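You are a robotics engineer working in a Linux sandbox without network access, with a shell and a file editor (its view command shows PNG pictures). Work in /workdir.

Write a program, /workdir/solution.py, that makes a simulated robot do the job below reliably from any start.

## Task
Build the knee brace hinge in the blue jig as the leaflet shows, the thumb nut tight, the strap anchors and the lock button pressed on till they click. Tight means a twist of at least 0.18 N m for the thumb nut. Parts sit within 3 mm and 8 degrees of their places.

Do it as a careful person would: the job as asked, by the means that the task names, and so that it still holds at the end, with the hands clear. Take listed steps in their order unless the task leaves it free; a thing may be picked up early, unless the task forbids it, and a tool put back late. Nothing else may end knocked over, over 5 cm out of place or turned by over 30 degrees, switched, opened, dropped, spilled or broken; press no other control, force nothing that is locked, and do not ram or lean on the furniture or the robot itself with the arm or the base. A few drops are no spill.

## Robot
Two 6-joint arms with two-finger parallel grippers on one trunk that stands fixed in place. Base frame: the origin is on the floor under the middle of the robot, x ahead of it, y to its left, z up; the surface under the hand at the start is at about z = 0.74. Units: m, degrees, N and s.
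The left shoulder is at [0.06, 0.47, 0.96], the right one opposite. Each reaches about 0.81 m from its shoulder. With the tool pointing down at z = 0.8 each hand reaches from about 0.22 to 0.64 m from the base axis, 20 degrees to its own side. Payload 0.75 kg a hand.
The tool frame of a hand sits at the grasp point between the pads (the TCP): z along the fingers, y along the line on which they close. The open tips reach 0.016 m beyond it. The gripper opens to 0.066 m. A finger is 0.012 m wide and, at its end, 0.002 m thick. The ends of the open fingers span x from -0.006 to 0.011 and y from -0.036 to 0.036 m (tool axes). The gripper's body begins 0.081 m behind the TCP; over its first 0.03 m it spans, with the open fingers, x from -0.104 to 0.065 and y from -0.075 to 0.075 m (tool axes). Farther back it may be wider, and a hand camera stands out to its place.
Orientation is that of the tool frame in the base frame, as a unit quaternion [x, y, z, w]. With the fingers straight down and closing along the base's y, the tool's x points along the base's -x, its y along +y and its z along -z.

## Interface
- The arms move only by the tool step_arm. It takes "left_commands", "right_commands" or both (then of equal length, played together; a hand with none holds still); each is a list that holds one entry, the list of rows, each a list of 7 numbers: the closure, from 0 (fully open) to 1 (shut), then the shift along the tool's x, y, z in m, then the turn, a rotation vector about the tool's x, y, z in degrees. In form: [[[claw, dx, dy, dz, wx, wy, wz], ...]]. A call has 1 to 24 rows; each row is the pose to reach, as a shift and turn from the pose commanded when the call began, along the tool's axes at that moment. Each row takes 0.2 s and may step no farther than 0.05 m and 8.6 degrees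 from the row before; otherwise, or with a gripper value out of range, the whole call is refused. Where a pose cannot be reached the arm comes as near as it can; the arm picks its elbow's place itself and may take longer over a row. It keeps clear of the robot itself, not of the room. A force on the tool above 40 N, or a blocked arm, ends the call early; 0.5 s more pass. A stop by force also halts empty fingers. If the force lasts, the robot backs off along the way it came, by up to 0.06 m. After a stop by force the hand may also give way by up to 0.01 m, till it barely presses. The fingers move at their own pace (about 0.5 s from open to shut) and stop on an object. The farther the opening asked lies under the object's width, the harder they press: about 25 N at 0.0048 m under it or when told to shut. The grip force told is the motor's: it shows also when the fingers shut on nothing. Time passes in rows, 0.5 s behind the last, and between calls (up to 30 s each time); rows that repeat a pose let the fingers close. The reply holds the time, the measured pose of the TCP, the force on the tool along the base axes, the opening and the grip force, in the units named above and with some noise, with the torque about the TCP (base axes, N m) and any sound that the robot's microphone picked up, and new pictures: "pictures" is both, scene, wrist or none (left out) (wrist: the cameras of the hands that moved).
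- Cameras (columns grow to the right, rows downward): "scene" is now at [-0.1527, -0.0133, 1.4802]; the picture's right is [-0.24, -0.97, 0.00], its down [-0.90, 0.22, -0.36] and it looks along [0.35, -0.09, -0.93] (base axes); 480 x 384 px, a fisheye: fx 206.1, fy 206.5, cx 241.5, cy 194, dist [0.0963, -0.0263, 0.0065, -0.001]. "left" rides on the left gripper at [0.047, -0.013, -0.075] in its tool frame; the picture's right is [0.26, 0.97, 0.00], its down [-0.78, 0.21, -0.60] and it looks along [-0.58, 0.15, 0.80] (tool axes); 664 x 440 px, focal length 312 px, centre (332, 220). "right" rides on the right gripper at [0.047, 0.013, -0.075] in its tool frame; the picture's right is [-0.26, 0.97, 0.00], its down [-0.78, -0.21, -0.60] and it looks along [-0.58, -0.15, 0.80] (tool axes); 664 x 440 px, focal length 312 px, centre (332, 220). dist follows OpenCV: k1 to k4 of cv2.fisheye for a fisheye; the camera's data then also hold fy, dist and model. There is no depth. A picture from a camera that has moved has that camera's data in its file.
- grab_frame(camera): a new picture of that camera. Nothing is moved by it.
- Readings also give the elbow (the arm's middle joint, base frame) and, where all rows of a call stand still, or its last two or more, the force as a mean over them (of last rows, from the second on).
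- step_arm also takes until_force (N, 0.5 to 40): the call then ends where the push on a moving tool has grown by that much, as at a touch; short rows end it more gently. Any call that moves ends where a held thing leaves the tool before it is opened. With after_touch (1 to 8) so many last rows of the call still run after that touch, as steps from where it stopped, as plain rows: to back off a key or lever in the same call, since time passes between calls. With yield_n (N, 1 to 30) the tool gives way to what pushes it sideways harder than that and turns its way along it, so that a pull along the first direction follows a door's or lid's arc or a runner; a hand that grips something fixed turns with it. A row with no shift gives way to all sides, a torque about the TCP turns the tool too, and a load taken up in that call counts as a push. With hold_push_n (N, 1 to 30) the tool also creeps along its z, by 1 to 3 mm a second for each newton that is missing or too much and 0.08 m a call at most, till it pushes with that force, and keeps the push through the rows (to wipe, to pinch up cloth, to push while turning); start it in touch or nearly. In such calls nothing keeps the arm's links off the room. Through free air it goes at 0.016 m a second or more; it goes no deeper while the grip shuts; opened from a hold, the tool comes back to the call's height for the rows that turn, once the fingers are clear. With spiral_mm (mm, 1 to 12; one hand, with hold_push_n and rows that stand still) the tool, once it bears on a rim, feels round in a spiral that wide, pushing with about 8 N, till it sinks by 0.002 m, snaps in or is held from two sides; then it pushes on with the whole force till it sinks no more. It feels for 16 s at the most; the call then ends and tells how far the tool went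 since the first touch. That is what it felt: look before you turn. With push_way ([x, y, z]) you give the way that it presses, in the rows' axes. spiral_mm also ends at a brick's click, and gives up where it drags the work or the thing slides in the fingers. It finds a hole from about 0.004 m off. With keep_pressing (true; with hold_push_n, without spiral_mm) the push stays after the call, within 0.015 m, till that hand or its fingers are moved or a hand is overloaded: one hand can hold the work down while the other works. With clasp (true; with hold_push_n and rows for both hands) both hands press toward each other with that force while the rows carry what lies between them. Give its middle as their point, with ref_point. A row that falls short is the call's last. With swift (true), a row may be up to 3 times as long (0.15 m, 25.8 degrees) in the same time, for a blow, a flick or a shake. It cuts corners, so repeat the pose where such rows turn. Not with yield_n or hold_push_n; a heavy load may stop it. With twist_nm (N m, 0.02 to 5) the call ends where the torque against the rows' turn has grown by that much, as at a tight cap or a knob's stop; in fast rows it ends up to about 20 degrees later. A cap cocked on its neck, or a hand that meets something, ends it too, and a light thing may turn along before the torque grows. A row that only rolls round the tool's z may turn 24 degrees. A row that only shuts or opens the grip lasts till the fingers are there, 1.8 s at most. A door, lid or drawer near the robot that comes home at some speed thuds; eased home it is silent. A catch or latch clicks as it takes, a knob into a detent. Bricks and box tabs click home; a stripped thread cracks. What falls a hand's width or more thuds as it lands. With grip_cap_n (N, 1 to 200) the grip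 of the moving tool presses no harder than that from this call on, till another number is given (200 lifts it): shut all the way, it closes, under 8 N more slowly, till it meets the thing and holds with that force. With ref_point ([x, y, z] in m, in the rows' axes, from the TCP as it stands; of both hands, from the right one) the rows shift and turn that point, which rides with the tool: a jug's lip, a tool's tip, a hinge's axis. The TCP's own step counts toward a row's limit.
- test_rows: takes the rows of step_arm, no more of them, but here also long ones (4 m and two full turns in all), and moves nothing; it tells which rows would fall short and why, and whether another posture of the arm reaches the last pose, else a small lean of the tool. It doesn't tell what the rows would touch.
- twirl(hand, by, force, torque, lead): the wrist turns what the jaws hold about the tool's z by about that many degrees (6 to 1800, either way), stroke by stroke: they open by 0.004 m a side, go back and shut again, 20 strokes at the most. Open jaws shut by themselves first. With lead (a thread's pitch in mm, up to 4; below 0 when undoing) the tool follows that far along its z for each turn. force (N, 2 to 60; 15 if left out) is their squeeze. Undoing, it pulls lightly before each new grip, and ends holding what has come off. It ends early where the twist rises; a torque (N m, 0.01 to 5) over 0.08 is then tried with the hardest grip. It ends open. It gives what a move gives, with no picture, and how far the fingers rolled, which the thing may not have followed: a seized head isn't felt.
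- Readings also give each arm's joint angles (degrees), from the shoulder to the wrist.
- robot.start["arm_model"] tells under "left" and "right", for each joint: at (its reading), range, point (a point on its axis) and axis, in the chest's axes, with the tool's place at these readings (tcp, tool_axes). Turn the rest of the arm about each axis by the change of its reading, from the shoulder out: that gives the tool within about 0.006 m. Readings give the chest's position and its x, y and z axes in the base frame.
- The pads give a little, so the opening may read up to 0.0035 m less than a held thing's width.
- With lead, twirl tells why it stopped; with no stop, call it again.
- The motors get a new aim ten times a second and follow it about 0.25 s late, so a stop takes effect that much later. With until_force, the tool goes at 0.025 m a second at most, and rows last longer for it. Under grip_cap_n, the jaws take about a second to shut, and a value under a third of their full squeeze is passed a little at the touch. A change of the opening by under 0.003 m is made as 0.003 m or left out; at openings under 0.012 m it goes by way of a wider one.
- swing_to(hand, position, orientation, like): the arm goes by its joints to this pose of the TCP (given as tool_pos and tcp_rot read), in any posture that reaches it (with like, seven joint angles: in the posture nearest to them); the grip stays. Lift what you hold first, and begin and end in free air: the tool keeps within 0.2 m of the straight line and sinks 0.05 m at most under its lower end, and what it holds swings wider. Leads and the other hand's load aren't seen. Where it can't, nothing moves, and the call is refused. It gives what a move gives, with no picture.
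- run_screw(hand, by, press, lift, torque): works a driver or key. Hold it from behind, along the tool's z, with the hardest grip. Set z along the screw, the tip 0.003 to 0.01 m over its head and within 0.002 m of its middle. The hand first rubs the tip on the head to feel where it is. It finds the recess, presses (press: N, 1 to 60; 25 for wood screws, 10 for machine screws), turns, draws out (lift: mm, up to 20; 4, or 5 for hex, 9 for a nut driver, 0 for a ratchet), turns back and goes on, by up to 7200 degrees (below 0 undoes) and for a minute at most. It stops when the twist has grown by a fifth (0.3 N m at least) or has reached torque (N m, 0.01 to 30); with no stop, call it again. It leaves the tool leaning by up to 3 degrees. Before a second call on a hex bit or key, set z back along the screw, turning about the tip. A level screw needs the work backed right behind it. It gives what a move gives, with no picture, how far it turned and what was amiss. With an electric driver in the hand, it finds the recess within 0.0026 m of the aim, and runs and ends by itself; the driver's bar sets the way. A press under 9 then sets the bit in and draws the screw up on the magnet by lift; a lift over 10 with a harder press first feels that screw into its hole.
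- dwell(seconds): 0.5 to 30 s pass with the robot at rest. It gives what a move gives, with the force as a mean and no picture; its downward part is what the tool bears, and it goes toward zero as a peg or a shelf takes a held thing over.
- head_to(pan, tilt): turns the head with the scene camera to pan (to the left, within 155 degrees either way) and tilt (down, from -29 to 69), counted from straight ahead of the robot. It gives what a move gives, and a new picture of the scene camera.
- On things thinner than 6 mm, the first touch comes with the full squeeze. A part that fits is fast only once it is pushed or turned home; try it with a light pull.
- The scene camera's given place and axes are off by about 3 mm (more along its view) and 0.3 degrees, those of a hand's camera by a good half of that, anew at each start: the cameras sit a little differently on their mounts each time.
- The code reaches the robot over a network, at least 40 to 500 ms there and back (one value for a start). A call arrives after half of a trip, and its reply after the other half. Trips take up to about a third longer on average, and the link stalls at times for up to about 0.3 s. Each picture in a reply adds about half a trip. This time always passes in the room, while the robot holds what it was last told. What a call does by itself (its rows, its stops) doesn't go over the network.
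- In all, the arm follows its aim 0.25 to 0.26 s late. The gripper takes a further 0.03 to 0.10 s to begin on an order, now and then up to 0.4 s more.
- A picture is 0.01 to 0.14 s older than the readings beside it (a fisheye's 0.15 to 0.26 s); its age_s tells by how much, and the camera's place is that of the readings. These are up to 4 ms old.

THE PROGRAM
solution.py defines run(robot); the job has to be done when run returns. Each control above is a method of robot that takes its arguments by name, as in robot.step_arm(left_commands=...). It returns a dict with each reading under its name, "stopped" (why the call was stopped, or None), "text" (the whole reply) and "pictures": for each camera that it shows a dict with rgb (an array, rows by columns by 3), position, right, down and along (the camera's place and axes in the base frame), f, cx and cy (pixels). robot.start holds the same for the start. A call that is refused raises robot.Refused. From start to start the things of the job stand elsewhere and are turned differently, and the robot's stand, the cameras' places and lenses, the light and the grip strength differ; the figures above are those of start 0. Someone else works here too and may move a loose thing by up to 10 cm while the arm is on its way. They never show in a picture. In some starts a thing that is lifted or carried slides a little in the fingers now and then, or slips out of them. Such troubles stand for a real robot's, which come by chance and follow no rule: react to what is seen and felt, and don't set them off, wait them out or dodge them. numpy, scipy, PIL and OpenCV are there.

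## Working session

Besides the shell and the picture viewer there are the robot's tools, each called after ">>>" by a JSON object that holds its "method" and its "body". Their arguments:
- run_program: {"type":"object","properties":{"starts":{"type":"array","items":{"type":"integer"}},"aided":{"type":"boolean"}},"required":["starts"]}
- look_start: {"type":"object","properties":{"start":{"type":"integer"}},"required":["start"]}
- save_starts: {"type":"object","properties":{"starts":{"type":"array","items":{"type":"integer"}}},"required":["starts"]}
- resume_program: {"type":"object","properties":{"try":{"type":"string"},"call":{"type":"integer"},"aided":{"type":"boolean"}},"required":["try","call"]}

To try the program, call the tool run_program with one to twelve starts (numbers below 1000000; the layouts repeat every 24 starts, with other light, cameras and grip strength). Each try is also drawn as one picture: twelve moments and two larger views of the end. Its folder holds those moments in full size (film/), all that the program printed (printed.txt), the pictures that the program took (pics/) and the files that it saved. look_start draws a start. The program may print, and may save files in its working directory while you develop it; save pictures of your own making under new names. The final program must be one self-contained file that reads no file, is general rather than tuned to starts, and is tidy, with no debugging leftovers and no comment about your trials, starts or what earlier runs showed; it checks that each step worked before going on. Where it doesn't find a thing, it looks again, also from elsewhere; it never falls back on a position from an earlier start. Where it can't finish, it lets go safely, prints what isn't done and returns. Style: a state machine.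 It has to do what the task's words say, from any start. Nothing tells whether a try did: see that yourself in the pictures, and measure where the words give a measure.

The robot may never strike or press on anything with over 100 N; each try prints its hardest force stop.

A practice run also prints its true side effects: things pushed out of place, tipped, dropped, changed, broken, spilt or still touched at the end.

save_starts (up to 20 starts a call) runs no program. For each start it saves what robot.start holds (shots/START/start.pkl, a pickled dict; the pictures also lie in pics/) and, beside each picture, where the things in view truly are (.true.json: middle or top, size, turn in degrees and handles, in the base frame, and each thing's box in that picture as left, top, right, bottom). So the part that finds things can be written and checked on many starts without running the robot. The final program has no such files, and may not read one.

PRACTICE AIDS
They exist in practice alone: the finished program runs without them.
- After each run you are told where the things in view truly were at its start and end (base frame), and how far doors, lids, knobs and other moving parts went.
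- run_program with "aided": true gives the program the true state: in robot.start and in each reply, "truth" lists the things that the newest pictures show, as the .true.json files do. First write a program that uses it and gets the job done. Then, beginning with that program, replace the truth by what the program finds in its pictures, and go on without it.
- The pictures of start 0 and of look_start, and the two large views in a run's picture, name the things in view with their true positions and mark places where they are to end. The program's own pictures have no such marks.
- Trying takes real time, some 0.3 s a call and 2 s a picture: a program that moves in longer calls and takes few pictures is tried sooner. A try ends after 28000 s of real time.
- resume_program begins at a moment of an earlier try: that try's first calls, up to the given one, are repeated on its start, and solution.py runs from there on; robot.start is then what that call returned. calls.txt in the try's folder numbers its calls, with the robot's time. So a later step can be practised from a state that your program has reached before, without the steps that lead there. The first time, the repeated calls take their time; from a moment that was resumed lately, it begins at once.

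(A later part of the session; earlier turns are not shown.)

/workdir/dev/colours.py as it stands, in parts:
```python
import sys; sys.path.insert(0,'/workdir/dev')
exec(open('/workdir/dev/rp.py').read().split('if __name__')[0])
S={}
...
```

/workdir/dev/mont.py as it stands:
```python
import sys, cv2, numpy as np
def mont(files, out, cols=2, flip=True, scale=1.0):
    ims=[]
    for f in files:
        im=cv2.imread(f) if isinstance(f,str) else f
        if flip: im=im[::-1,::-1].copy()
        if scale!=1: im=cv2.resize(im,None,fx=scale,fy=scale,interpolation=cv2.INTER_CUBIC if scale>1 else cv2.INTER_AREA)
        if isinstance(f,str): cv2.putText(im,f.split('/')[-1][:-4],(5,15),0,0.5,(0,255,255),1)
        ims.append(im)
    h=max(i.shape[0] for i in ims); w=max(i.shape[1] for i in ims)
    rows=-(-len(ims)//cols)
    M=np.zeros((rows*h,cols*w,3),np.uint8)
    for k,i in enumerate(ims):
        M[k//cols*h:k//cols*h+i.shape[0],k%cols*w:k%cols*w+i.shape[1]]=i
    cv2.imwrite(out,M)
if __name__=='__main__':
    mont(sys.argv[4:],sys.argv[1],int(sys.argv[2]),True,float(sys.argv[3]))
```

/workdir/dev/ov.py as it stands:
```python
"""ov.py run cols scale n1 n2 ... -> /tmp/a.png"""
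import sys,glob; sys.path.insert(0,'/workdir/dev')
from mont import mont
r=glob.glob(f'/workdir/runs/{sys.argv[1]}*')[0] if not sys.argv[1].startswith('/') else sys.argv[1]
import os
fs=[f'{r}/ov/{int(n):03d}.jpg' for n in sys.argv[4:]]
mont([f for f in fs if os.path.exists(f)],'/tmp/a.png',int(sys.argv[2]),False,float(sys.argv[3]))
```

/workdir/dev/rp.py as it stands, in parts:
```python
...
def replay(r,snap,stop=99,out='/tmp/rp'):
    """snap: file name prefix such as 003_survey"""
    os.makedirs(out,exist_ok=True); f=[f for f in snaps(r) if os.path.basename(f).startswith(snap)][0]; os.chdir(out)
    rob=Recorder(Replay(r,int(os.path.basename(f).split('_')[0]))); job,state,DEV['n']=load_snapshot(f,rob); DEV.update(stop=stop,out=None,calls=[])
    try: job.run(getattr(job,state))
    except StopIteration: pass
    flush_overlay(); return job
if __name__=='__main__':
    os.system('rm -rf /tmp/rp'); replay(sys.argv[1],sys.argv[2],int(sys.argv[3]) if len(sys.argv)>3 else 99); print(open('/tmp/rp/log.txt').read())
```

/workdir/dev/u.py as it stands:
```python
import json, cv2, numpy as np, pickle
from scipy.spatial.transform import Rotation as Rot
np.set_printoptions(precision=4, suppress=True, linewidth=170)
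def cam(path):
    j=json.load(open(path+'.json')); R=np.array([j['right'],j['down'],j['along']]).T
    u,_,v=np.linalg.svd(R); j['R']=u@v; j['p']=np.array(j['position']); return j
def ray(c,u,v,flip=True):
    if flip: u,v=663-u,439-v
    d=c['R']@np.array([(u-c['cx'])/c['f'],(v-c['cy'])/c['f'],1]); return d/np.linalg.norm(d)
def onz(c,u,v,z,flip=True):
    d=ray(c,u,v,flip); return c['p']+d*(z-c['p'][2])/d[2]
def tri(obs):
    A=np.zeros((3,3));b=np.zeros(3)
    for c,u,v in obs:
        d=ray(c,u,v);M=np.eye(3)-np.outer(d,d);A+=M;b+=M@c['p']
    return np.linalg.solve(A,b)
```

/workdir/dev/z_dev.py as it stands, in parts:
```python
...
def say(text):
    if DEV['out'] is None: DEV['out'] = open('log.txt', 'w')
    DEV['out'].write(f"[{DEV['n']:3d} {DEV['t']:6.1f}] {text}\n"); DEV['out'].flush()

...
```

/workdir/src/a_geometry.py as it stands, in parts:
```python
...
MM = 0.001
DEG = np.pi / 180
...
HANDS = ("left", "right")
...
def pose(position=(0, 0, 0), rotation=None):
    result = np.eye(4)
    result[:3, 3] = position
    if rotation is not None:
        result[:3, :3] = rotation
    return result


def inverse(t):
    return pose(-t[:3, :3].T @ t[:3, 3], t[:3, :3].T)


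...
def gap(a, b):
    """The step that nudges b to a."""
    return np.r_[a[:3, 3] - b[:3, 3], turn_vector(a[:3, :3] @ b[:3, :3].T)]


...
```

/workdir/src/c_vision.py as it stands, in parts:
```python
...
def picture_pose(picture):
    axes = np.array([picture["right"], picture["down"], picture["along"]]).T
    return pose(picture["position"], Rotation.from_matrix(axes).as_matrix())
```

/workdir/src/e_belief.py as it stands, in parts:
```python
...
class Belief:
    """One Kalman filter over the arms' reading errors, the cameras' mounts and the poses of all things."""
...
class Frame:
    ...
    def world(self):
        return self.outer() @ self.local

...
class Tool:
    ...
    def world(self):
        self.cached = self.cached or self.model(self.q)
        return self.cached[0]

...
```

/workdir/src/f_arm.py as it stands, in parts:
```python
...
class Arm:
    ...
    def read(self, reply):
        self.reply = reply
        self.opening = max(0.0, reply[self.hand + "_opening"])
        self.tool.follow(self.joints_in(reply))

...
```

View /workdir/start0/pics/000_scene.png

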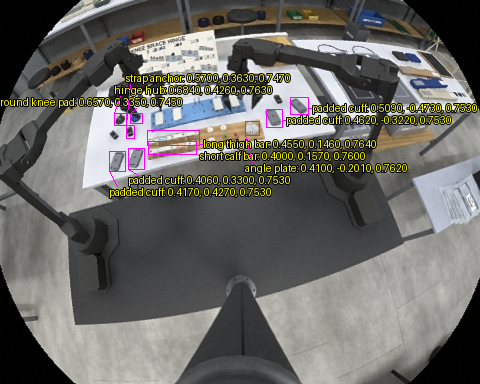

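```bash
cd /workdir && python3 dev/joints.py 014_start3 right 83 162
```

```text
 83 r 5 q [ -8  34 125 -46 -25  22] dq [-0.07 -6.16  0.57 -7.50  3.83  8.68] q-cmd [-0.08  1.72 -0.50 -0.68 -0.04  0.46]
 85 r19 q [ 46  61  57 -50  43  80] dq [ 53.56  27.17 -68.01  -4.75  67.36  58.18] q-cmd [-0.31  0.50  1.35  0.09 -0.12  0.01]
 87 r11 q [ 44  68  48 -48  42  75] dq [-2.40  6.32 -8.68  2.12 -0.48 -4.75] q-cmd [ 0.15  0.54  1.36  0.02 -0.05  0.33]
 88 r 3 q [ 44  68  48 -48  42  75] dq [ 0.00 -0.01 -0.24  0.33 -0.14 -0.24] q-cmd [-0.35  1.44  0.51  0.48 -0.05 -0.15]
 89 r 3 q [ 44  68  48 -48  42  75] dq [ 0.12 -0.09  0.20 -0.05 -0.18  0.01] q-cmd [-0.23  1.37  0.95 -0.15 -0.56  0.10]
 90 r 3 q [ 44  68  48 -48  43  75] dq [-0.03  0.13 -0.43  0.41  0.78 -0.33] q-cmd [ 0.26  1.54  0.42  0.50  0.34 -0.18]
 91 r 3 q [ 44  68  47 -47  43  75] dq [ 0.03  0.02 -0.25  0.39  0.46 -0.11] q-cmd [-0.26  1.47  0.52  0.55  0.29 -0.02]
 93 r 3 q [ 44  68  48 -48  43  75] dq [ 0.17 -0.24  0.44 -0.98 -0.45  0.57] q-cmd [-0.17  2.19  0.01  0.53  0.38 -0.57]
 94 r 3 q [ 44  68  49 -49  42  76] dq [ 0.05  0.12  0.90 -0.91 -0.49  1.29] q-cmd [ 0.40  0.47  0.88 -0.34 -0.07  0.64]
 95 r 3 q [ 44  68  48 -49  42  76] dq [-0.11  0.01 -0.61  0.40  0.19 -0.63] q-cmd [ 0.32  1.36  1.30 -0.18 -0.07  0.67]
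 97 r 3 q [ 44  68  48 -49  43  76] dq [-0.02  0.00 -0.46  0.21  0.77 -0.10] q-cmd [-0.32  1.09  1.02 -0.15  0.00  0.48]
 98 r 3 q [ 44  68  48 -48  43  75] dq [ 0.00 -0.02  0.00  0.13  0.10 -0.25] q-cmd [-0.35  1.34  0.81  0.23  0.16 -0.11]
 99 r 3 q [ 44  68  48 -48  43  75] dq [ 0.01  0.01 -0.06  0.04  0.05 -0.04] q-cmd [-0.35  1.35  0.77  0.15  0.08  0.09]
100 r 3 q [ 44  68  48 -48  43  75] dq [ 0.22  0.01 -0.03 -0.02  0.11  0.06] q-cmd [-0.15  1.37  0.78  0.10  0.15  0.18]
101 r 3 q [ 44  68  48 -48  43  75] dq [-0.22  0.05 -0.10  0.10 -0.13 -0.00] q-cmd [ 0.13  1.40  0.72  0.21 -0.08  0.13]
103 r 6 q [ 44  69  47 -49  43  76] dq [-0.09  1.57 -0.91 -0.97 -0.78  0.82] q-cmd [-0.03  0.34  1.01  0.36  0.09 -0.72]
105 r 3 q [ 44  69  46 -48  43  75] dq [-0.11 -0.61 -0.42  1.09  0.60 -1.52] q-cmd [-0.04  2.21  0.32  0.30 -0.05  0.05]
106 r 4 q [ 44  68  48 -48  43  75] dq [ 0.17 -0.65  1.50  0.00 -0.47  0.48] q-cmd [-0.28  2.43  0.06  0.36  0.14 -0.30]
107 r 3 q [ 44  68  48 -48  43  75] dq [ 0.01 -0.10  0.22  0.03  0.17 -0.04] q-cmd [-0.00  2.42  0.23  0.39  0.19  0.06]
108 r 3 q [ 44  68  48 -48  42  75] dq [ 0.01 -0.23  0.28 -0.33 -0.32  0.00] q-cmd [ 0.00  2.26  0.46  0.06  0.01  0.11]
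110 r 3 q [ 44  68  48 -49  42  76] dq [-0.02 -0.04  0.11 -0.23 -0.01  0.41] q-cmd [ 0.01  2.24  0.54 -0.29  0.10  0.03]
111 r 3 q [ 44  68  48 -49  42  76] dq [ 0.01 -0.06 -0.04 -0.15 -0.34  0.09] q-cmd [ 0.01  1.38  0.73 -0.05 -0.04  0.22]
112 r 3 q [ 44  68  48 -49  42  76] dq [ 0.00 -0.01  0.00  0.01  0.01 -0.01] q-cmd [ 0.00  1.44  0.80  0.08 -0.24  0.15]
113 r 3 q [ 44  68  48 -49  42  76] dq [ 0.01  0.00 -0.03  0.02  0.02 -0.02] q-cmd [ 0.01  1.44  0.77  0.10 -0.21  0.13]
114 r 3 q [ 44  68  48 -49  42  76] dq [-0.00 -0.03  0.07 -0.03 -0.02  0.04] q-cmd [ 0.00  1.41  0.85  0.06 -0.28  0.18]
115 r 3 q [ 44  68  48 -49  42  76] dq [-0.01 -0.02  0.03 -0.01 -0.02  0.01] q-cmd [-0.01  1.41  0.87  0.04 -0.28  0.19]
117 r 3 q [ 44  68  48 -48  43  75] dq [ 0.03  0.06 -0.12  0.76  0.64 -0.39] q-cmd [ 0.04  2.19  0.48  0.27  0.32  0.14]
118 r 3 q [ 44  68  48 -48  43  75] dq [ 0.00  0.01 -0.21 -0.16 -0.03  0.06] q-cmd [ 0.31  0.53  1.16  0.37  0.41  0.18]
120 r 5 q [ 44  69  47 -49  43  76] dq [-0.01  1.47 -0.89 -0.54 -0.23  0.49] q-cmd [ 0.03  0.33  1.16  0.61  0.49 -0.72]
122 r 3 q [ 44  69  47 -48  43  75] dq [-0.01 -0.41 -0.16  0.62  0.33 -1.23] q-cmd [ 0.00  2.53  0.62 -0.03 -0.56  0.32]
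123 r 4 q [ 44  68  48 -48  43  75] dq [-0.08 -0.66  0.69 -0.14 -0.12  0.32] q-cmd [ 0.22  2.52  0.12  0.00  0.20 -0.29]
124 r 3 q [ 44  68  48 -48  43  75] dq [ 0.05 -0.04 -0.03  0.16 -0.18  0.12] q-cmd [-0.29  1.42  0.75  0.30 -0.14  0.23]
125 r 3 q [ 44  68  48 -48  43  75] dq [ 0.04  0.03 -0.03 -0.00  0.03  0.03] q-cmd [ 0.03  1.48  0.77  0.13 -0.30  0.15]
126 r 3 q [ 44  68  48 -48  43  75] dq [-0.00 -0.03  0.05 -0.08  0.12  0.14] q-cmd [-0.01  1.42  0.89  0.03 -0.24  0.29]
127 r 3 q [ 44  68  48 -48  43  75] dq [-0.01 -0.05  0.10 -0.04 -0.04  0.05] q-cmd [-0.02  1.41  0.90  0.09 -0.29  0.17]
129 r 3 q [ 44  68  48 -48  42  75] dq [-0.22 -0.08  0.23 -0.03 -0.35 -0.02] q-cmd [ 0.10  2.46  0.23  0.14  0.05 -0.08]
130 r 3 q [ 44  68  48 -49  42  75] dq [-0.03 -0.04  0.04 -0.25 -0.37  0.04] q-cmd [-0.43  1.43  0.84 -0.13 -0.38  0.18]
131 r 3 q [ 44  68  48 -49  42  75] dq [ 0.01 -0.00  0.00 -0.00  0.01  0.01] q-cmd [-0.44  1.45  0.84 -0.16 -0.52  0.16]
132 r 3 q [ 44  68  48 -49  42  75] dq [ 0.01 -0.03  0.03 -0.01 -0.00  0.01] q-cmd [-0.46  1.42  0.88 -0.16 -0.56  0.15]
133 r 3 q [ 44  68  48 -49  42  75] dq [ 0.22  0.04 -0.11  0.04  0.53 -0.03] q-cmd [-0.24  1.49  0.75 -0.11 -0.05  0.12]
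135 r 3 q [ 44  68  48 -48  43  75] dq [ 0.07 -0.06  0.15  0.08  0.13 -0.01] q-cmd [ 0.36  2.40  0.36 -0.17  0.29  0.42]
136 r 3 q [ 44  68  48 -48  43  75] dq [ 0.00  0.05 -0.21  0.12  0.15 -0.06] q-cmd [ 0.30  1.51  0.66  0.20  0.37  0.12]
137 r 3 q [ 44  68  48 -48  43  75] dq [-0.04 -0.13  0.05  0.03  0.15  0.22] q-cmd [ 0.25  1.33  0.90  0.12  0.09  0.40]
138 r 3 q [ 44  68  48 -48  43  75] dq [-0.00 -0.01 -0.11 -0.01 -0.25 -0.17] q-cmd [-0.03  1.45  0.74  0.07 -0.04  0.00]
139 r 3 q [ 44  68  48 -48  43  75] dq [-0.02 -0.03  0.02  0.25 -0.03 -0.05] q-cmd [-0.05  1.42  0.88  0.34 -0.37  0.12]
140 r 3 q [ 44  68  48 -48  43  75] dq [-0.07  0.01 -0.04  0.04 -0.02 -0.09] q-cmd [ 0.21  1.46  0.82  0.13 -0.32  0.08]
142 r 5 q [ 44  69  47 -49  42  76] dq [-0.17  1.48 -0.96 -0.91 -0.55  0.81] q-cmd [-0.15  0.22  1.21  0.45  0.09 -0.61]
144 r 3 q [ 44  68  47 -48  43  74] dq [-0.05 -0.78 -0.13  1.38  0.78 -1.93] q-cmd [-0.06  2.10  0.89  0.51 -0.23 -0.15]
145 r 3 q [ 44  68  48 -48  43  74] dq [ 0.27 -0.57  0.88 -0.05 -0.09  0.43] q-cmd [-0.24  2.30  0.19  0.47  0.18 -0.49]
146 r 3 q [ 44  68  48 -47  43  74] dq [-0.11  0.02 -0.04  0.16  0.05  0.01] q-cmd [ 0.19  1.48  0.80  0.28 -0.23  0.14]
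148 r 3 q [ 44  68  48 -48  43  75] dq [ 0.09 -0.12  0.22 -0.47 -0.08  0.47] q-cmd [-0.25  2.31  0.02  0.57  0.43 -0.41]
149 r 3 q [ 44  68  48 -48  43  75] dq [ 0.01 -0.01 -0.06 -0.07 -0.04  0.17] q-cmd [-0.01  1.46  0.72  0.12 -0.03  0.25]
150 r 3 q [ 44  68  48 -48  43  75] dq [ 0.01 -0.00  0.00 -0.00  0.01  0.01] q-cmd [-0.01  1.45  0.80  0.17 -0.33  0.10]
151 r 3 q [ 44  68  48 -48  43  75] dq [-0.01 -0.06  0.13  0.33  0.40 -0.24] q-cmd [-0.03  1.37  0.96  0.49  0.02 -0.13]
152 r 3 q [ 44  68  48 -48  43  75] dq [-0.01  0.02 -0.10  0.06  0.05 -0.09] q-cmd [ 0.29  1.45  0.73  0.24  0.41  0.01]
153 r 3 q [ 44  68  48 -47  43  75] dq [-0.04 -0.03 -0.07  0.13 -0.06 -0.13] q-cmd [ 0.24  1.43  0.70  0.33  0.28 -0.06]
155 r 3 q [ 44  68  48 -48  42  75] dq [-0.02 -0.04  0.43 -0.83 -0.97  0.30] q-cmd [-0.29  2.25  0.19  0.29 -0.07 -0.46]
156 r 3 q [ 44  68  48 -48  42  75] dq [ 0.04 -0.03  0.14  0.05  0.18  0.22] q-cmd [ 0.01  1.42  0.91  0.24 -0.25  0.26]
157 r 3 q [ 44  68  48 -48  42  75] dq [-0.08 -0.01  0.00  0.25 -0.19 -0.06] q-cmd [ 0.19  1.44  0.78  0.43 -0.20 -0.01]
158 r 3 q [ 44  68  48 -48  42  75] dq [-0.01 -0.02  0.03 -0.01 -0.02  0.01] q-cmd [ 0.26  1.44  0.79  0.17 -0.02  0.06]
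159 r 3 q [ 44  68  48 -48  42  75] dq [-0.01  0.03 -0.14  0.19  0.39 -0.08] q-cmd [-0.04  1.49  0.62  0.37  0.39 -0.03]
161 r 5 q [ 44  69  47 -49  42  76] dq [-0.04  1.67 -1.56 -0.70 -0.10  0.50] q-cmd [-0.02  0.54  0.53  0.51  0.59 -0.81]
```

```bash
cd /workdir && python3 dev/ov.py 014_start3 2 1.0 102 104 119 121 && echo ok
```

```text
ok
```

View /tmp/a.png

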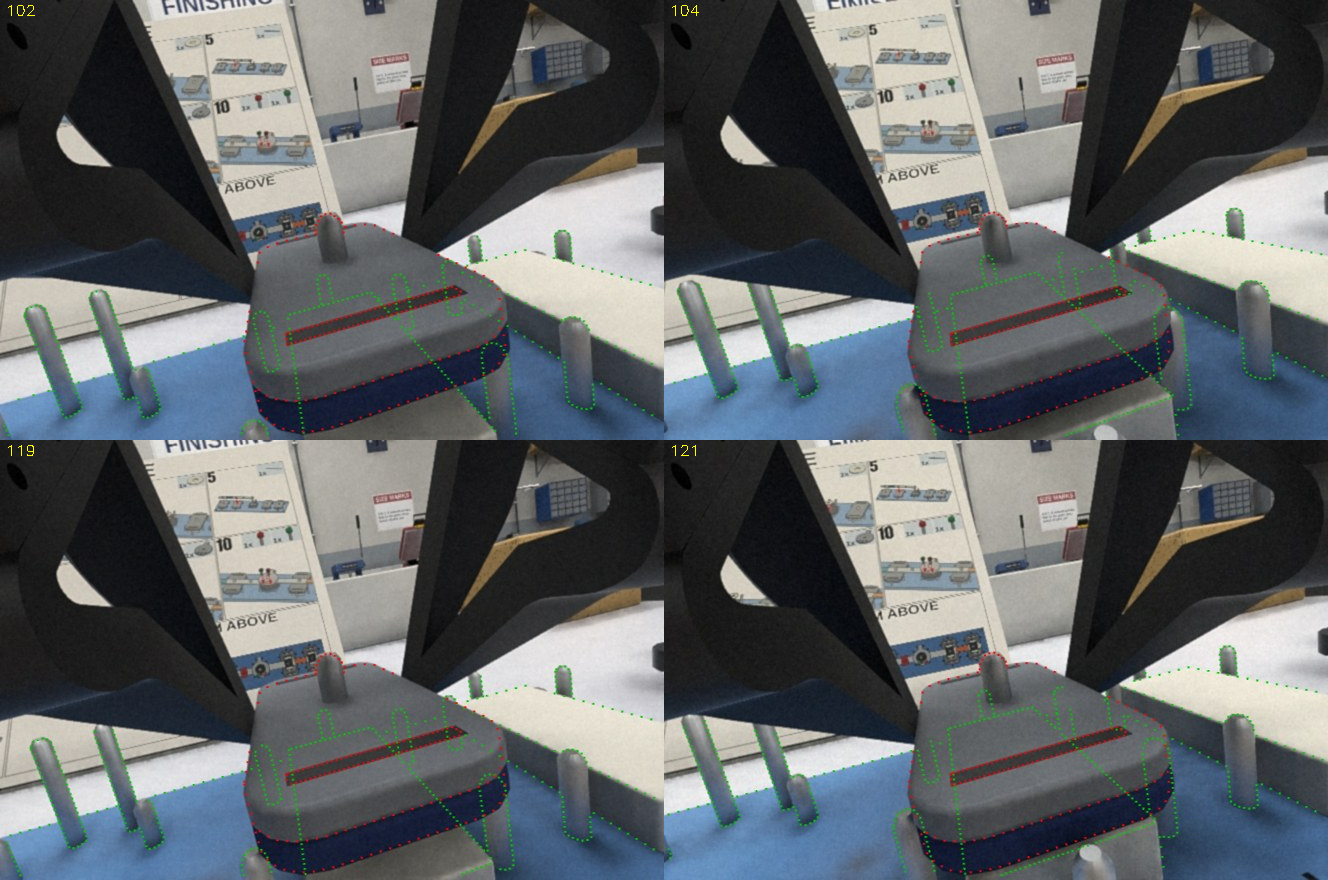

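```bash
cd /workdir && cat > /tmp/z.py <<'E'
import cv2,numpy as np
r='/workdir/runs/014_start3/ov/'
ims=[cv2.resize(cv2.imread(r+f'{n:03d}.jpg')[200:440,200:664],None,fx=2,fy=2,interpolation=cv2.INTER_CUBIC) for n in (86,102,104,121)]
cv2.imwrite('/tmp/a.png',np.vstack([np.hstack(ims[:2]),np.hstack(ims[2:])]))
E
python3 /tmp/z.py; grep " jig " runs/014_start3/log.txt | sed -n 12,40p | cut -c1-150
```

```text
[ 41   67.7]   left jig 0.85 n256 tries 1 d [-0.2  0.5  0.   0.   0.1  0.1] s 1
[ 43   73.2]   left jig 0.77 n10 tries 1 d [ 2.2  1.6  0.   0.1 -0.2  0.2] s 1
[ 45   77.4]   left jig 0.00 n0 tries 1 d [0. 0. 0. 0. 0. 0.] s 0
[ 53   91.9]   left jig 0.82 n159 tries 1 d [-0.3  0.2 -0.4  0.   0.3 -0.1] s 2
[ 58   99.7]   left jig 0.70 n147 tries 1 d [ 0.7 -0.1 -0.7  0.2 -0.1  0.1] s 3
[ 63  105.8]   left jig 0.71 n147 tries 1 d [-0.1 -0.2  0.1  0.1 -0.   0.1] s 1
[ 66  109.0]   left jig 0.68 n146 tries 1 d [ 0.3  0.  -0.3  0.1 -0.   0. ] s 1
[ 68  111.3]   left jig 0.71 n139 tries 1 d [ 0.1  0.2 -0.2  0.1 -0.1 -0.1] s 1
[ 73  118.2]   left jig 0.79 n218 tries 1 d [-0.2 -0.1  0.2 -0.2  0.3 -0. ] s 2
[ 75  124.2]   right jig 0.93 n27 tries 1 d [ 4.6 -2.3 -0.4 -0.2 -0.2 -0.5] s 1
[ 77  128.4]   right jig 0.00 n0 tries 1 d [0. 0. 0. 0. 0. 0.] s 0
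[ 86  147.6]   right jig 0.77 n319 tries 1 d [ 0.7 -0.5 -1.2 -0.1  0.3 -0. ] s 2
[ 92  156.5]   right jig 0.84 n275 tries 1 d [ 0.   0.1 -0.5 -0.2 -0.1  0. ] s 1
[ 96  161.0]   right jig 0.83 n276 tries 1 d [ 0.1  0.3  0.  -0.   0.  -0.1] s 1
[102  168.3]   right jig 0.81 n258 tries 1 d [-0.1 -0.3  0.2  0.  -0.   0. ] s 1
[104  170.7]   right jig 0.79 n263 tries 1 d [ 0.   0.1 -0.1 -0.1 -0.   0. ] s 1
[109  176.9]   right jig 0.81 n273 tries 1 d [ 0.1 -0.  -0.2 -0.   0.  -0. ] s 0
[116  185.6]   right jig 0.82 n275 tries 1 d [ 0.1  0.1 -0.  -0.  -0.   0. ] s 0
[119  188.8]   right jig 0.83 n271 tries 1 d [ 0.1  0.1 -0.1 -0.  -0.  -0. ] s 0
[121  191.0]   right jig 0.73 n243 tries 1 d [ 0.1 -0.1 -0.1 -0.   0.  -0. ] s 0
[128  199.8]   right jig 0.80 n267 tries 1 d [-0.1 -0.  -0.  -0.  -0.  -0. ] s 0
[134  207.1]   right jig 0.81 n268 tries 1 d [ 0.1  0.1  0.1 -0.  -0.  -0. ] s 0
[141  215.7]   right jig 0.84 n279 tries 1 d [ 0.  -0.1 -0.1 -0.   0.  -0. ] s 0
[143  218.0]   right jig 0.83 n284 tries 1 d [ 0.2  0.2  0.1 -0.   0.   0. ] s 1
[147  222.5]   right jig 0.83 n271 tries 1 d [ 0.1 -0.2 -0.4 -0.   0.  -0.1] s 1
[154  231.3]   right jig 0.83 n268 tries 1 d [-0.  -0.   0.2  0.  -0.   0. ] s 0
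[160  238.6]   right jig 0.82 n273 tries 1 d [ 0.1  0.2 -0.1 -0.   0.  -0. ] s 0
[162  240.8]   right jig 0.77 n261 tries 1 d [-0.1 -0.1 -0.1 -0.   0.   0. ] s 0
```

View /tmp/a.png

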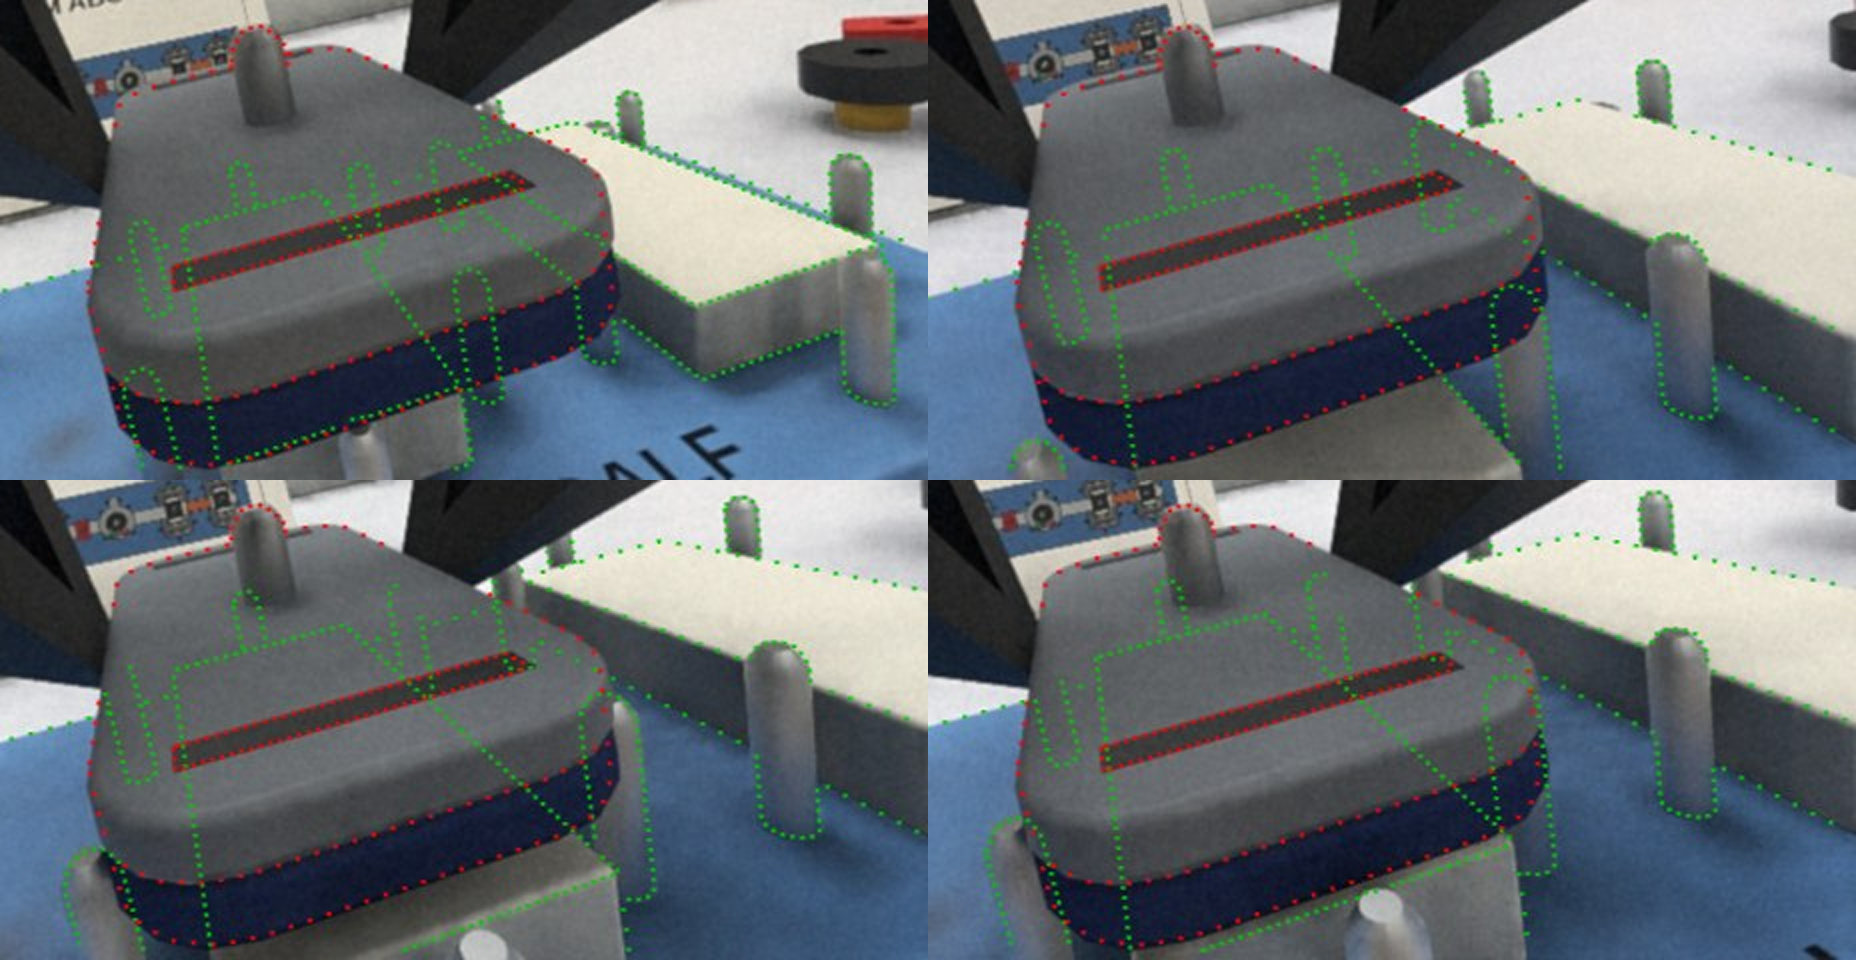

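```bash
cd /workdir && cat > /tmp/z.py <<'E'
exec(open('/workdir/dev/lib.py').read())
np.set_printoptions(precision=2,floatmode='fixed',sign=' ',suppress=True)
for r in ('014_start3','014_start0'):
  C=pickle.load(open(glob.glob(f'/workdir/runs/{r}*')[0]+'/calls.pkl','rb'))
  last={}
  mount={}
  for n,name,kw,rep in C:
    if name=='grab_frame':
        h=kw['camera']; P=picture_pose(rep['pictures'][h]); T=last[h]
        M=inverse(T)@P
        mount.setdefault(h,M)
        T2=P@inverse(mount[h])
        print(n,h,gap(T2,T)/([MM]*3+[DEG]*3), rep['pictures'][h].get('age_s'))
    else:
        for h in HANDS: last[h]=pose(rep[h+'_tool_pos'],Rotation.from_quat(rep[h+'_tcp_rot']).as_matrix())
E
python3 /tmp/z.py | head -70
```

```text
5 right [ 0.00  0.00  0.00 -0.00  0.00 -0.00] 0.076
7 right [-1.01 -0.16 -0.05  0.05 -0.01  0.06] 0.08
9 left [ 0.00 -0.00 -0.00 -0.00 -0.00  0.00] 0.083
11 left [-0.65 -0.50 -0.09 -0.09  0.06  0.01] 0.09
13 left [-0.79 -0.44 -0.08 -0.08  0.01 -0.06] 0.099
15 left [-0.95 -0.71 -0.11 -0.19  0.02 -0.01] 0.089
21 left [-0.85 -0.47 -0.39 -0.22  0.03 -0.03] 0.107
28 left [-0.44 -0.44  0.06 -0.20 -0.02  0.03] 0.079
32 left [-0.90 -0.72 -0.03 -0.15  0.02  0.04] 0.077
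34 left [-0.48 -0.49 -0.24 -0.14 -0.04 -0.02] 0.1
36 left [-0.70 -0.53 -0.31 -0.17  0.05  0.03] 0.097
41 left [-1.04 -0.04 -0.31 -0.14  0.00 -0.07] 0.083
43 left [-0.89 -0.39 -0.85 -0.15  0.04 -0.03] 0.095
45 left [-0.81 -0.23 -0.90 -0.19 -0.00 -0.11] 0.084
53 left [-1.17 -0.29 -0.82 -0.24  0.03 -0.07] 0.095
58 left [-0.89 -0.41 -0.94 -0.15 -0.00 -0.12] 0.081
63 left [-1.38 -0.57 -0.69 -0.14  0.02 -0.06] 0.099
66 left [-0.89 -0.52 -0.62 -0.16  0.06 -0.04] 0.076
68 left [-0.87 -0.53 -0.96 -0.27  0.03 -0.04] 0.097
73 left [-1.02 -0.29 -0.67 -0.16  0.06 -0.02] 0.082
75 right [ 0.64  0.04 -0.19 -0.21 -0.09 -0.03] 0.097
77 right [ 0.90  0.39  0.17 -0.18 -0.06  0.04] 0.076
86 right [ 0.67 -0.00 -0.05 -0.11 -0.12  0.10] 0.099
92 right [ 0.37 -0.03 -0.06 -0.14 -0.08  0.18] 0.089
96 right [ 0.74  0.06  0.17 -0.15 -0.10  0.01] 0.108
102 right [ 0.41 -0.27  0.14 -0.06 -0.04  0.03] 0.095
104 right [ 0.76  0.02  0.06  0.02 -0.11  0.00] 0.092
109 right [ 0.74  0.39  0.28 -0.12 -0.12  0.15] 0.086
116 right [ 0.65  0.16 -0.10 -0.13 -0.09  0.00] 0.081
119 right [ 0.49  0.16  0.00 -0.11 -0.04  0.10] 0.078
121 right [ 0.49 -0.15  0.01 -0.18 -0.12 -0.04] 0.086
128 right [ 0.58 -0.09  0.10 -0.25 -0.01  0.01] 0.097
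134 right [ 0.02 -0.04  0.13 -0.20 -0.08 -0.03] 0.081
141 right [ 0.93 -0.22  0.12 -0.16 -0.15 -0.01] 0.082
143 right [ 0.86  0.33 -0.11 -0.13 -0.11  0.00] 0.093
147 right [ 0.51 -0.36 -0.27 -0.14 -0.03 -0.13] 0.082
154 right [ 0.84 -0.08  0.02 -0.15 -0.15  0.05] 0.099
160 right [ 0.81  0.21  0.01 -0.08 -0.08  0.05] 0.09
162 right [ 0.48 -0.02 -0.18 -0.12 -0.12  0.04] 0.091
5 right [ 0.00  0.00  0.00  0.00 -0.00  0.00] 0.042
7 right [ 0.33  0.27  0.01 -0.02  0.07 -0.05] 0.038
9 left [ 0.00  0.00  0.00  0.00 -0.00  0.00] 0.026
11 left [ 0.12  0.50  0.20  0.05 -0.01 -0.09] 0.036
13 right [ 0.65  0.15 -0.15  0.11  0.03 -0.02] 0.045
15 left [-0.41  0.27  0.14  0.06 -0.07 -0.14] 0.029
18 left [-0.51  0.38  0.26  0.09 -0.09 -0.10] 0.016
23 left [-0.43  0.98  0.32  0.04 -0.09 -0.09] 0.016
30 left [-0.48  0.61  0.11  0.04  0.00 -0.09] 0.046
32 left [-0.46  0.39  0.35  0.03 -0.15 -0.00] 0.041
37 left [-0.47  0.55  0.13 -0.03 -0.06 -0.02] 0.042
39 left [-0.95  0.76  0.54  0.19 -0.07 -0.10] 0.016
42 left [-1.38  0.24  0.07  0.22  0.08 -0.03] 0.031
49 left [-0.95  0.47  0.43  0.19 -0.11 -0.00] 0.04
52 left [-1.13  0.80  0.50  0.14 -0.14  0.04] 0.02
55 left [-0.94  0.59  0.61  0.15 -0.15 -0.09] 0.045
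57 left [-1.04  0.35  0.42  0.13 -0.18 -0.02] 0.027
59 left [-0.97  0.44  0.26  0.13 -0.14  0.05] 0.021
64 left [-1.01  0.62  0.36  0.11 -0.08 -0.09] 0.03
66 right [ 1.28  0.11  0.11  0.01 -0.02  0.08] 0.039
68 right [ 1.31  0.12  0.07  0.13  0.15  0.04] 0.023
74 right [ 1.76  0.50  0.29  0.10  0.08  0.09] 0.024
77 right [ 1.56 -0.18  0.43  0.08  0.13  0.04] 0.047
84 right [ 1.54  0.04  0.21  0.14  0.09  0.02] 0.046
86 right [ 1.47  0.27  0.42  0.10  0.10  0.07] 0.018
91 right [ 1.62  0.07  0.08  0.10 -0.01 -0.01] 0.04
94 right [ 0.62 -0.01 -0.30  0.04  0.01  0.09] 0.029
96 right [ 0.50  0.22 -0.03  0.02  0.03  0.01] 0.028
101 right [ 0.72  0.09 -0.08  0.01  0.08 -0.02] 0.035
107 right [ 0.93  0.16 -0.19  0.08  0.05  0.12] 0.038
109 right [ 0.86  0.18 -0.23  0.03  0.10  0.06] 0.023
```

```bash
cd /workdir && cat > /tmp/z.py <<'E'
exec(open('/workdir/dev/rp.py').read().split("if __name__")[0])
old=Belief.absorb
def absorb(s,camera,thing,fit):
    def st():
        P=[m for m in s.members if isinstance(m,Thing) and isinstance(m.parent,Tool)]
        J=[m for m in s.members if getattr(m,'name','')=='jig'][0]
        return (inverse(J.world())@P[0].world(), P[0].local.copy(), camera.local.copy(),P[0].parent.world()) if P else None
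    a=st(); old(s,camera,thing,fit); b=st()
    if a: say(f'     absorb {thing.name} '+' '.join(str((gap(y,x)/([MM]*3+[DEG]*3)).round(1)) for x,y in zip(a,b))+f' mineig {np.linalg.eigvalsh(s.cov).min():.1e}')
Belief.absorb=absorb
os.system('rm -rf /tmp/rp'); replay('014_start3','083_place')
print(open('/tmp/rp/log.txt').read())
E
python3 /tmp/z.py | head -44 | cut -c1-220
```

```text
Not done: cuff, cuff, pad, hub, washer, thigh bar, washer, calf bar, washer, plate, green pin, red pin, nut, button, anchor, anchor, anchor, anchor
[ 83    0.0] == place step 2 cpu 0
[ 86  147.6]   right jig 0.77 n319 tries 1 d [ 0.7 -0.5 -1.2 -0.1  0.3 -0. ] s 2
[ 86  147.6]      absorb jig [-1.   0.4  1.   0.1 -0.3 -0. ] [-0.  -0.  -0.1  0.1  0.  -0. ] [ 0. -0. -0. -0. -0. -0.] [-0.7  0.7  0.9  0.1 -0.3  0. ] mineig 1.5e-09
[ 86  147.6]   right cuff 0.90 n185 d [-0.7 -0.3 -1.3 -0.1  0.9 -0.3] s 7
[ 86  147.6]      absorb cuff [-0.7 -0.2 -1.3 -0.1  0.8 -0.2] [ 1.4 -0.2  0.4  0.2  0.8  0.1] [ 0.  0. -0. -0. -0.  0.] [-0.3 -0.3 -0.  -0.   0.  -0. ] mineig 1.4e-09
[ 92  156.5]   right jig 0.84 n275 tries 1 d [ 0.   0.1 -0.5 -0.2 -0.1  0. ] s 1
[ 92  156.5]      absorb jig [-0.  -0.2  0.3  0.1  0.1 -0. ] [-0. -0.  0. -0.  0. -0.] [-0. -0.  0. -0.  0. -0.] [ 0.2 -0.1  0.3  0.1  0.1 -0. ] mineig 1.3e-09
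[ 92  156.5]   right cuff 0.89 n183 d [ 0.2 -0.1 -0.1 -0.1 -0.  -0.1] s 1
[ 92  156.5]      absorb cuff [ 0.1 -0.  -0.1 -0.   0.  -0. ] [-0.  -0.   0.1  0.  -0.   0. ] [ 0.  0. -0. -0. -0.  0.] [-0. -0. -0. -0.  0. -0.] mineig 1.3e-09
[ 92  156.5]   hover: miss [ 1.3 -0.1  1.9] [-0.   0.4 -0.3] F [-2. -1. -0.] open 49.3
[ 96  161.0]   right jig 0.83 n276 tries 1 d [ 0.1  0.3  0.  -0.   0.  -0.1] s 1
[ 96  161.0]      absorb jig [ 0.  -0.2 -0.   0.  -0.   0.1] [-0. -0.  0. -0.  0. -0.] [-0. -0. -0. -0.  0. -0.] [ 0.1 -0.2 -0.1  0.  -0.   0.1] mineig 1.2e-09
[ 96  161.0]   right cuff 0.88 n182 d [ 0.1 -0.1 -0.1 -0.   0.  -0.1] s 0
[ 96  161.0]      absorb cuff [ 0. -0. -0. -0.  0. -0.] [ 0. -0.  0.  0.  0.  0.] [ 0.  0. -0. -0. -0.  0.] [-0. -0. -0. -0.  0. -0.] mineig 1.2e-09
[ 96  161.0]   hover: miss [1.7 0.4 1.2] [-0.1 -0.2 -0. ] F [-2. -2. -1.] open 49.3
[102  168.3]   right jig 0.81 n258 tries 1 d [-0.1 -0.3  0.2  0.  -0.   0. ] s 1
[102  168.3]      absorb jig [ 0.1  0.2 -0.2 -0.   0.  -0. ] [ 0.  0. -0.  0. -0.  0.] [ 0.  0. -0.  0. -0.  0.] [ 0.   0.2 -0.2 -0.   0.  -0. ] mineig 1.2e-09
[102  168.3]   right cuff 0.90 n187 d [ 0.1 -0.  -0.1  0.   0.  -0. ] s 0
[102  168.3]      absorb cuff [ 0. -0. -0.  0.  0. -0.] [-0. -0.  0.  0.  0.  0.] [ 0.  0. -0.  0. -0.  0.] [-0. -0. -0. -0.  0. -0.] mineig 1.1e-09
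[102  168.3]   hover: miss [ 2.3 -0.4  3.3] [-0.1 -0.1 -0.6] F [ 1.  2. -1.] open 49.3
[103  170.7]   entry: miss [3.8 0.9 4.3] [-0.1 -0.4 -0.3] F [-3. -4.  3.] open 49.3
[104  170.7]   right jig 0.79 n263 tries 1 d [ 0.   0.1 -0.1 -0.1 -0.   0. ] s 1
[104  170.7]      absorb jig [-0.1 -0.1  0.   0.   0.  -0. ] [-0. -0.  0. -0.  0. -0.] [-0. -0. -0. -0.  0. -0.] [ 0.  -0.1  0.   0.   0.  -0. ] mineig 1.1e-09
[104  170.7]   right cuff 0.80 n161 d [ 0.1  0.1  0.3  0.2 -0.6  0.3] s 4
[104  170.7]      absorb cuff [ 0.   0.   0.1  0.  -0.1  0.1] [-0.1  0.  -0.  -0.1 -0.1 -0. ] [-0. -0.  0.  0.  0. -0.] [ 0.  0.  0.  0. -0.  0.] mineig 9.8e-10
[104  170.7]   entry: miss [5.2 1.  5.2] [ 0.  -0.6 -0.3] F [-3. -4.  3.] open 49.3
[109  176.9]   right jig 0.81 n273 tries 1 d [ 0.1 -0.  -0.2 -0.   0.  -0. ] s 0
[109  176.9]      absorb jig [-0.   0.   0.1  0.  -0.   0. ] [-0. -0.  0. -0. -0. -0.] [ 0. -0. -0. -0. -0. -0.] [-0.   0.   0.1  0.  -0.   0. ] mineig 1.3e-09
[109  176.9]   right cuff 0.86 n176 d [-0.1 -0.1 -0.1 -0.1  0.1 -0.1] s 0
[109  176.9]      absorb cuff [-0.1 -0.1 -0.1 -0.1  0.1 -0.1] [ 0.1 -0.1 -0.   0.1  0.1 -0. ] [ 0.  0. -0. -0. -0.  0.] [-0. -0. -0. -0.  0. -0.] mineig 1.3e-09
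[109  176.9]   hover: miss [1.  0.4 0.3] [-0.4 -0.1  0.3] F [ 4.  3. -1.] open 49.3
[116  185.6]   right jig 0.82 n275 tries 1 d [ 0.1  0.1 -0.  -0.  -0.   0. ] s 0
[116  185.6]      absorb jig [-0.1 -0.1  0.   0.   0.  -0. ] [ 0. -0. -0.  0.  0.  0.] [-0.  0. -0.  0.  0.  0.] [-0.1 -0.   0.   0.   0.  -0. ] mineig 1.2e-09
[116  185.6]   right cuff 0.88 n183 d [ 0.1  0.  -0.   0.  -0.  -0.1] s 0
[116  185.6]      absorb cuff [ 0.  0. -0.  0. -0. -0.] [-0.  0.  0.  0. -0.  0.] [ 0.  0. -0.  0. -0.  0.] [-0. -0. -0. -0.  0.  0.] mineig 1.2e-09
[116  185.6]   hover: miss [1.7 0.9 1.6] [-0.1 -0.4  0.2] F [ 2.  3. -1.] open 49.3
[119  188.8]   right jig 0.83 n271 tries 1 d [ 0.1  0.1 -0.1 -0.  -0.  -0. ] s 0
[119  188.8]      absorb jig [-0.  -0.1  0.   0.   0.   0. ] [-0. -0.  0. -0.  0. -0.] [-0. -0.  0. -0.  0. -0.] [-0.  -0.1  0.   0.   0.   0. ] mineig 1.2e-09
[119  188.8]   right cuff 0.88 n182 d [ 0.1 -0.  -0.  -0.  -0.  -0.1] s 0
[119  188.8]      absorb cuff [ 0. -0. -0. -0. -0. -0.] [-0. -0.  0.  0. -0.  0.] [ 0.  0. -0.  0. -0.  0.] [-0. -0. -0.  0.  0.  0.] mineig 1.1e-09
[119  188.8]   hover: miss [0.9 0.2 1.7] [-0.1  0.  -0.2] F [-3. -3.  2.] open 49.0
[120  191.0]   entry: miss [0.9 0.3 2.9] [-0.3  0.1 -0.2] F [-8. -7.  5.] open 49.3
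[121  191.0]   right jig 0.73 n243 tries 1 d [ 0.1 -0.1 -0.1 -0.   0.  -0. ] s 0
```

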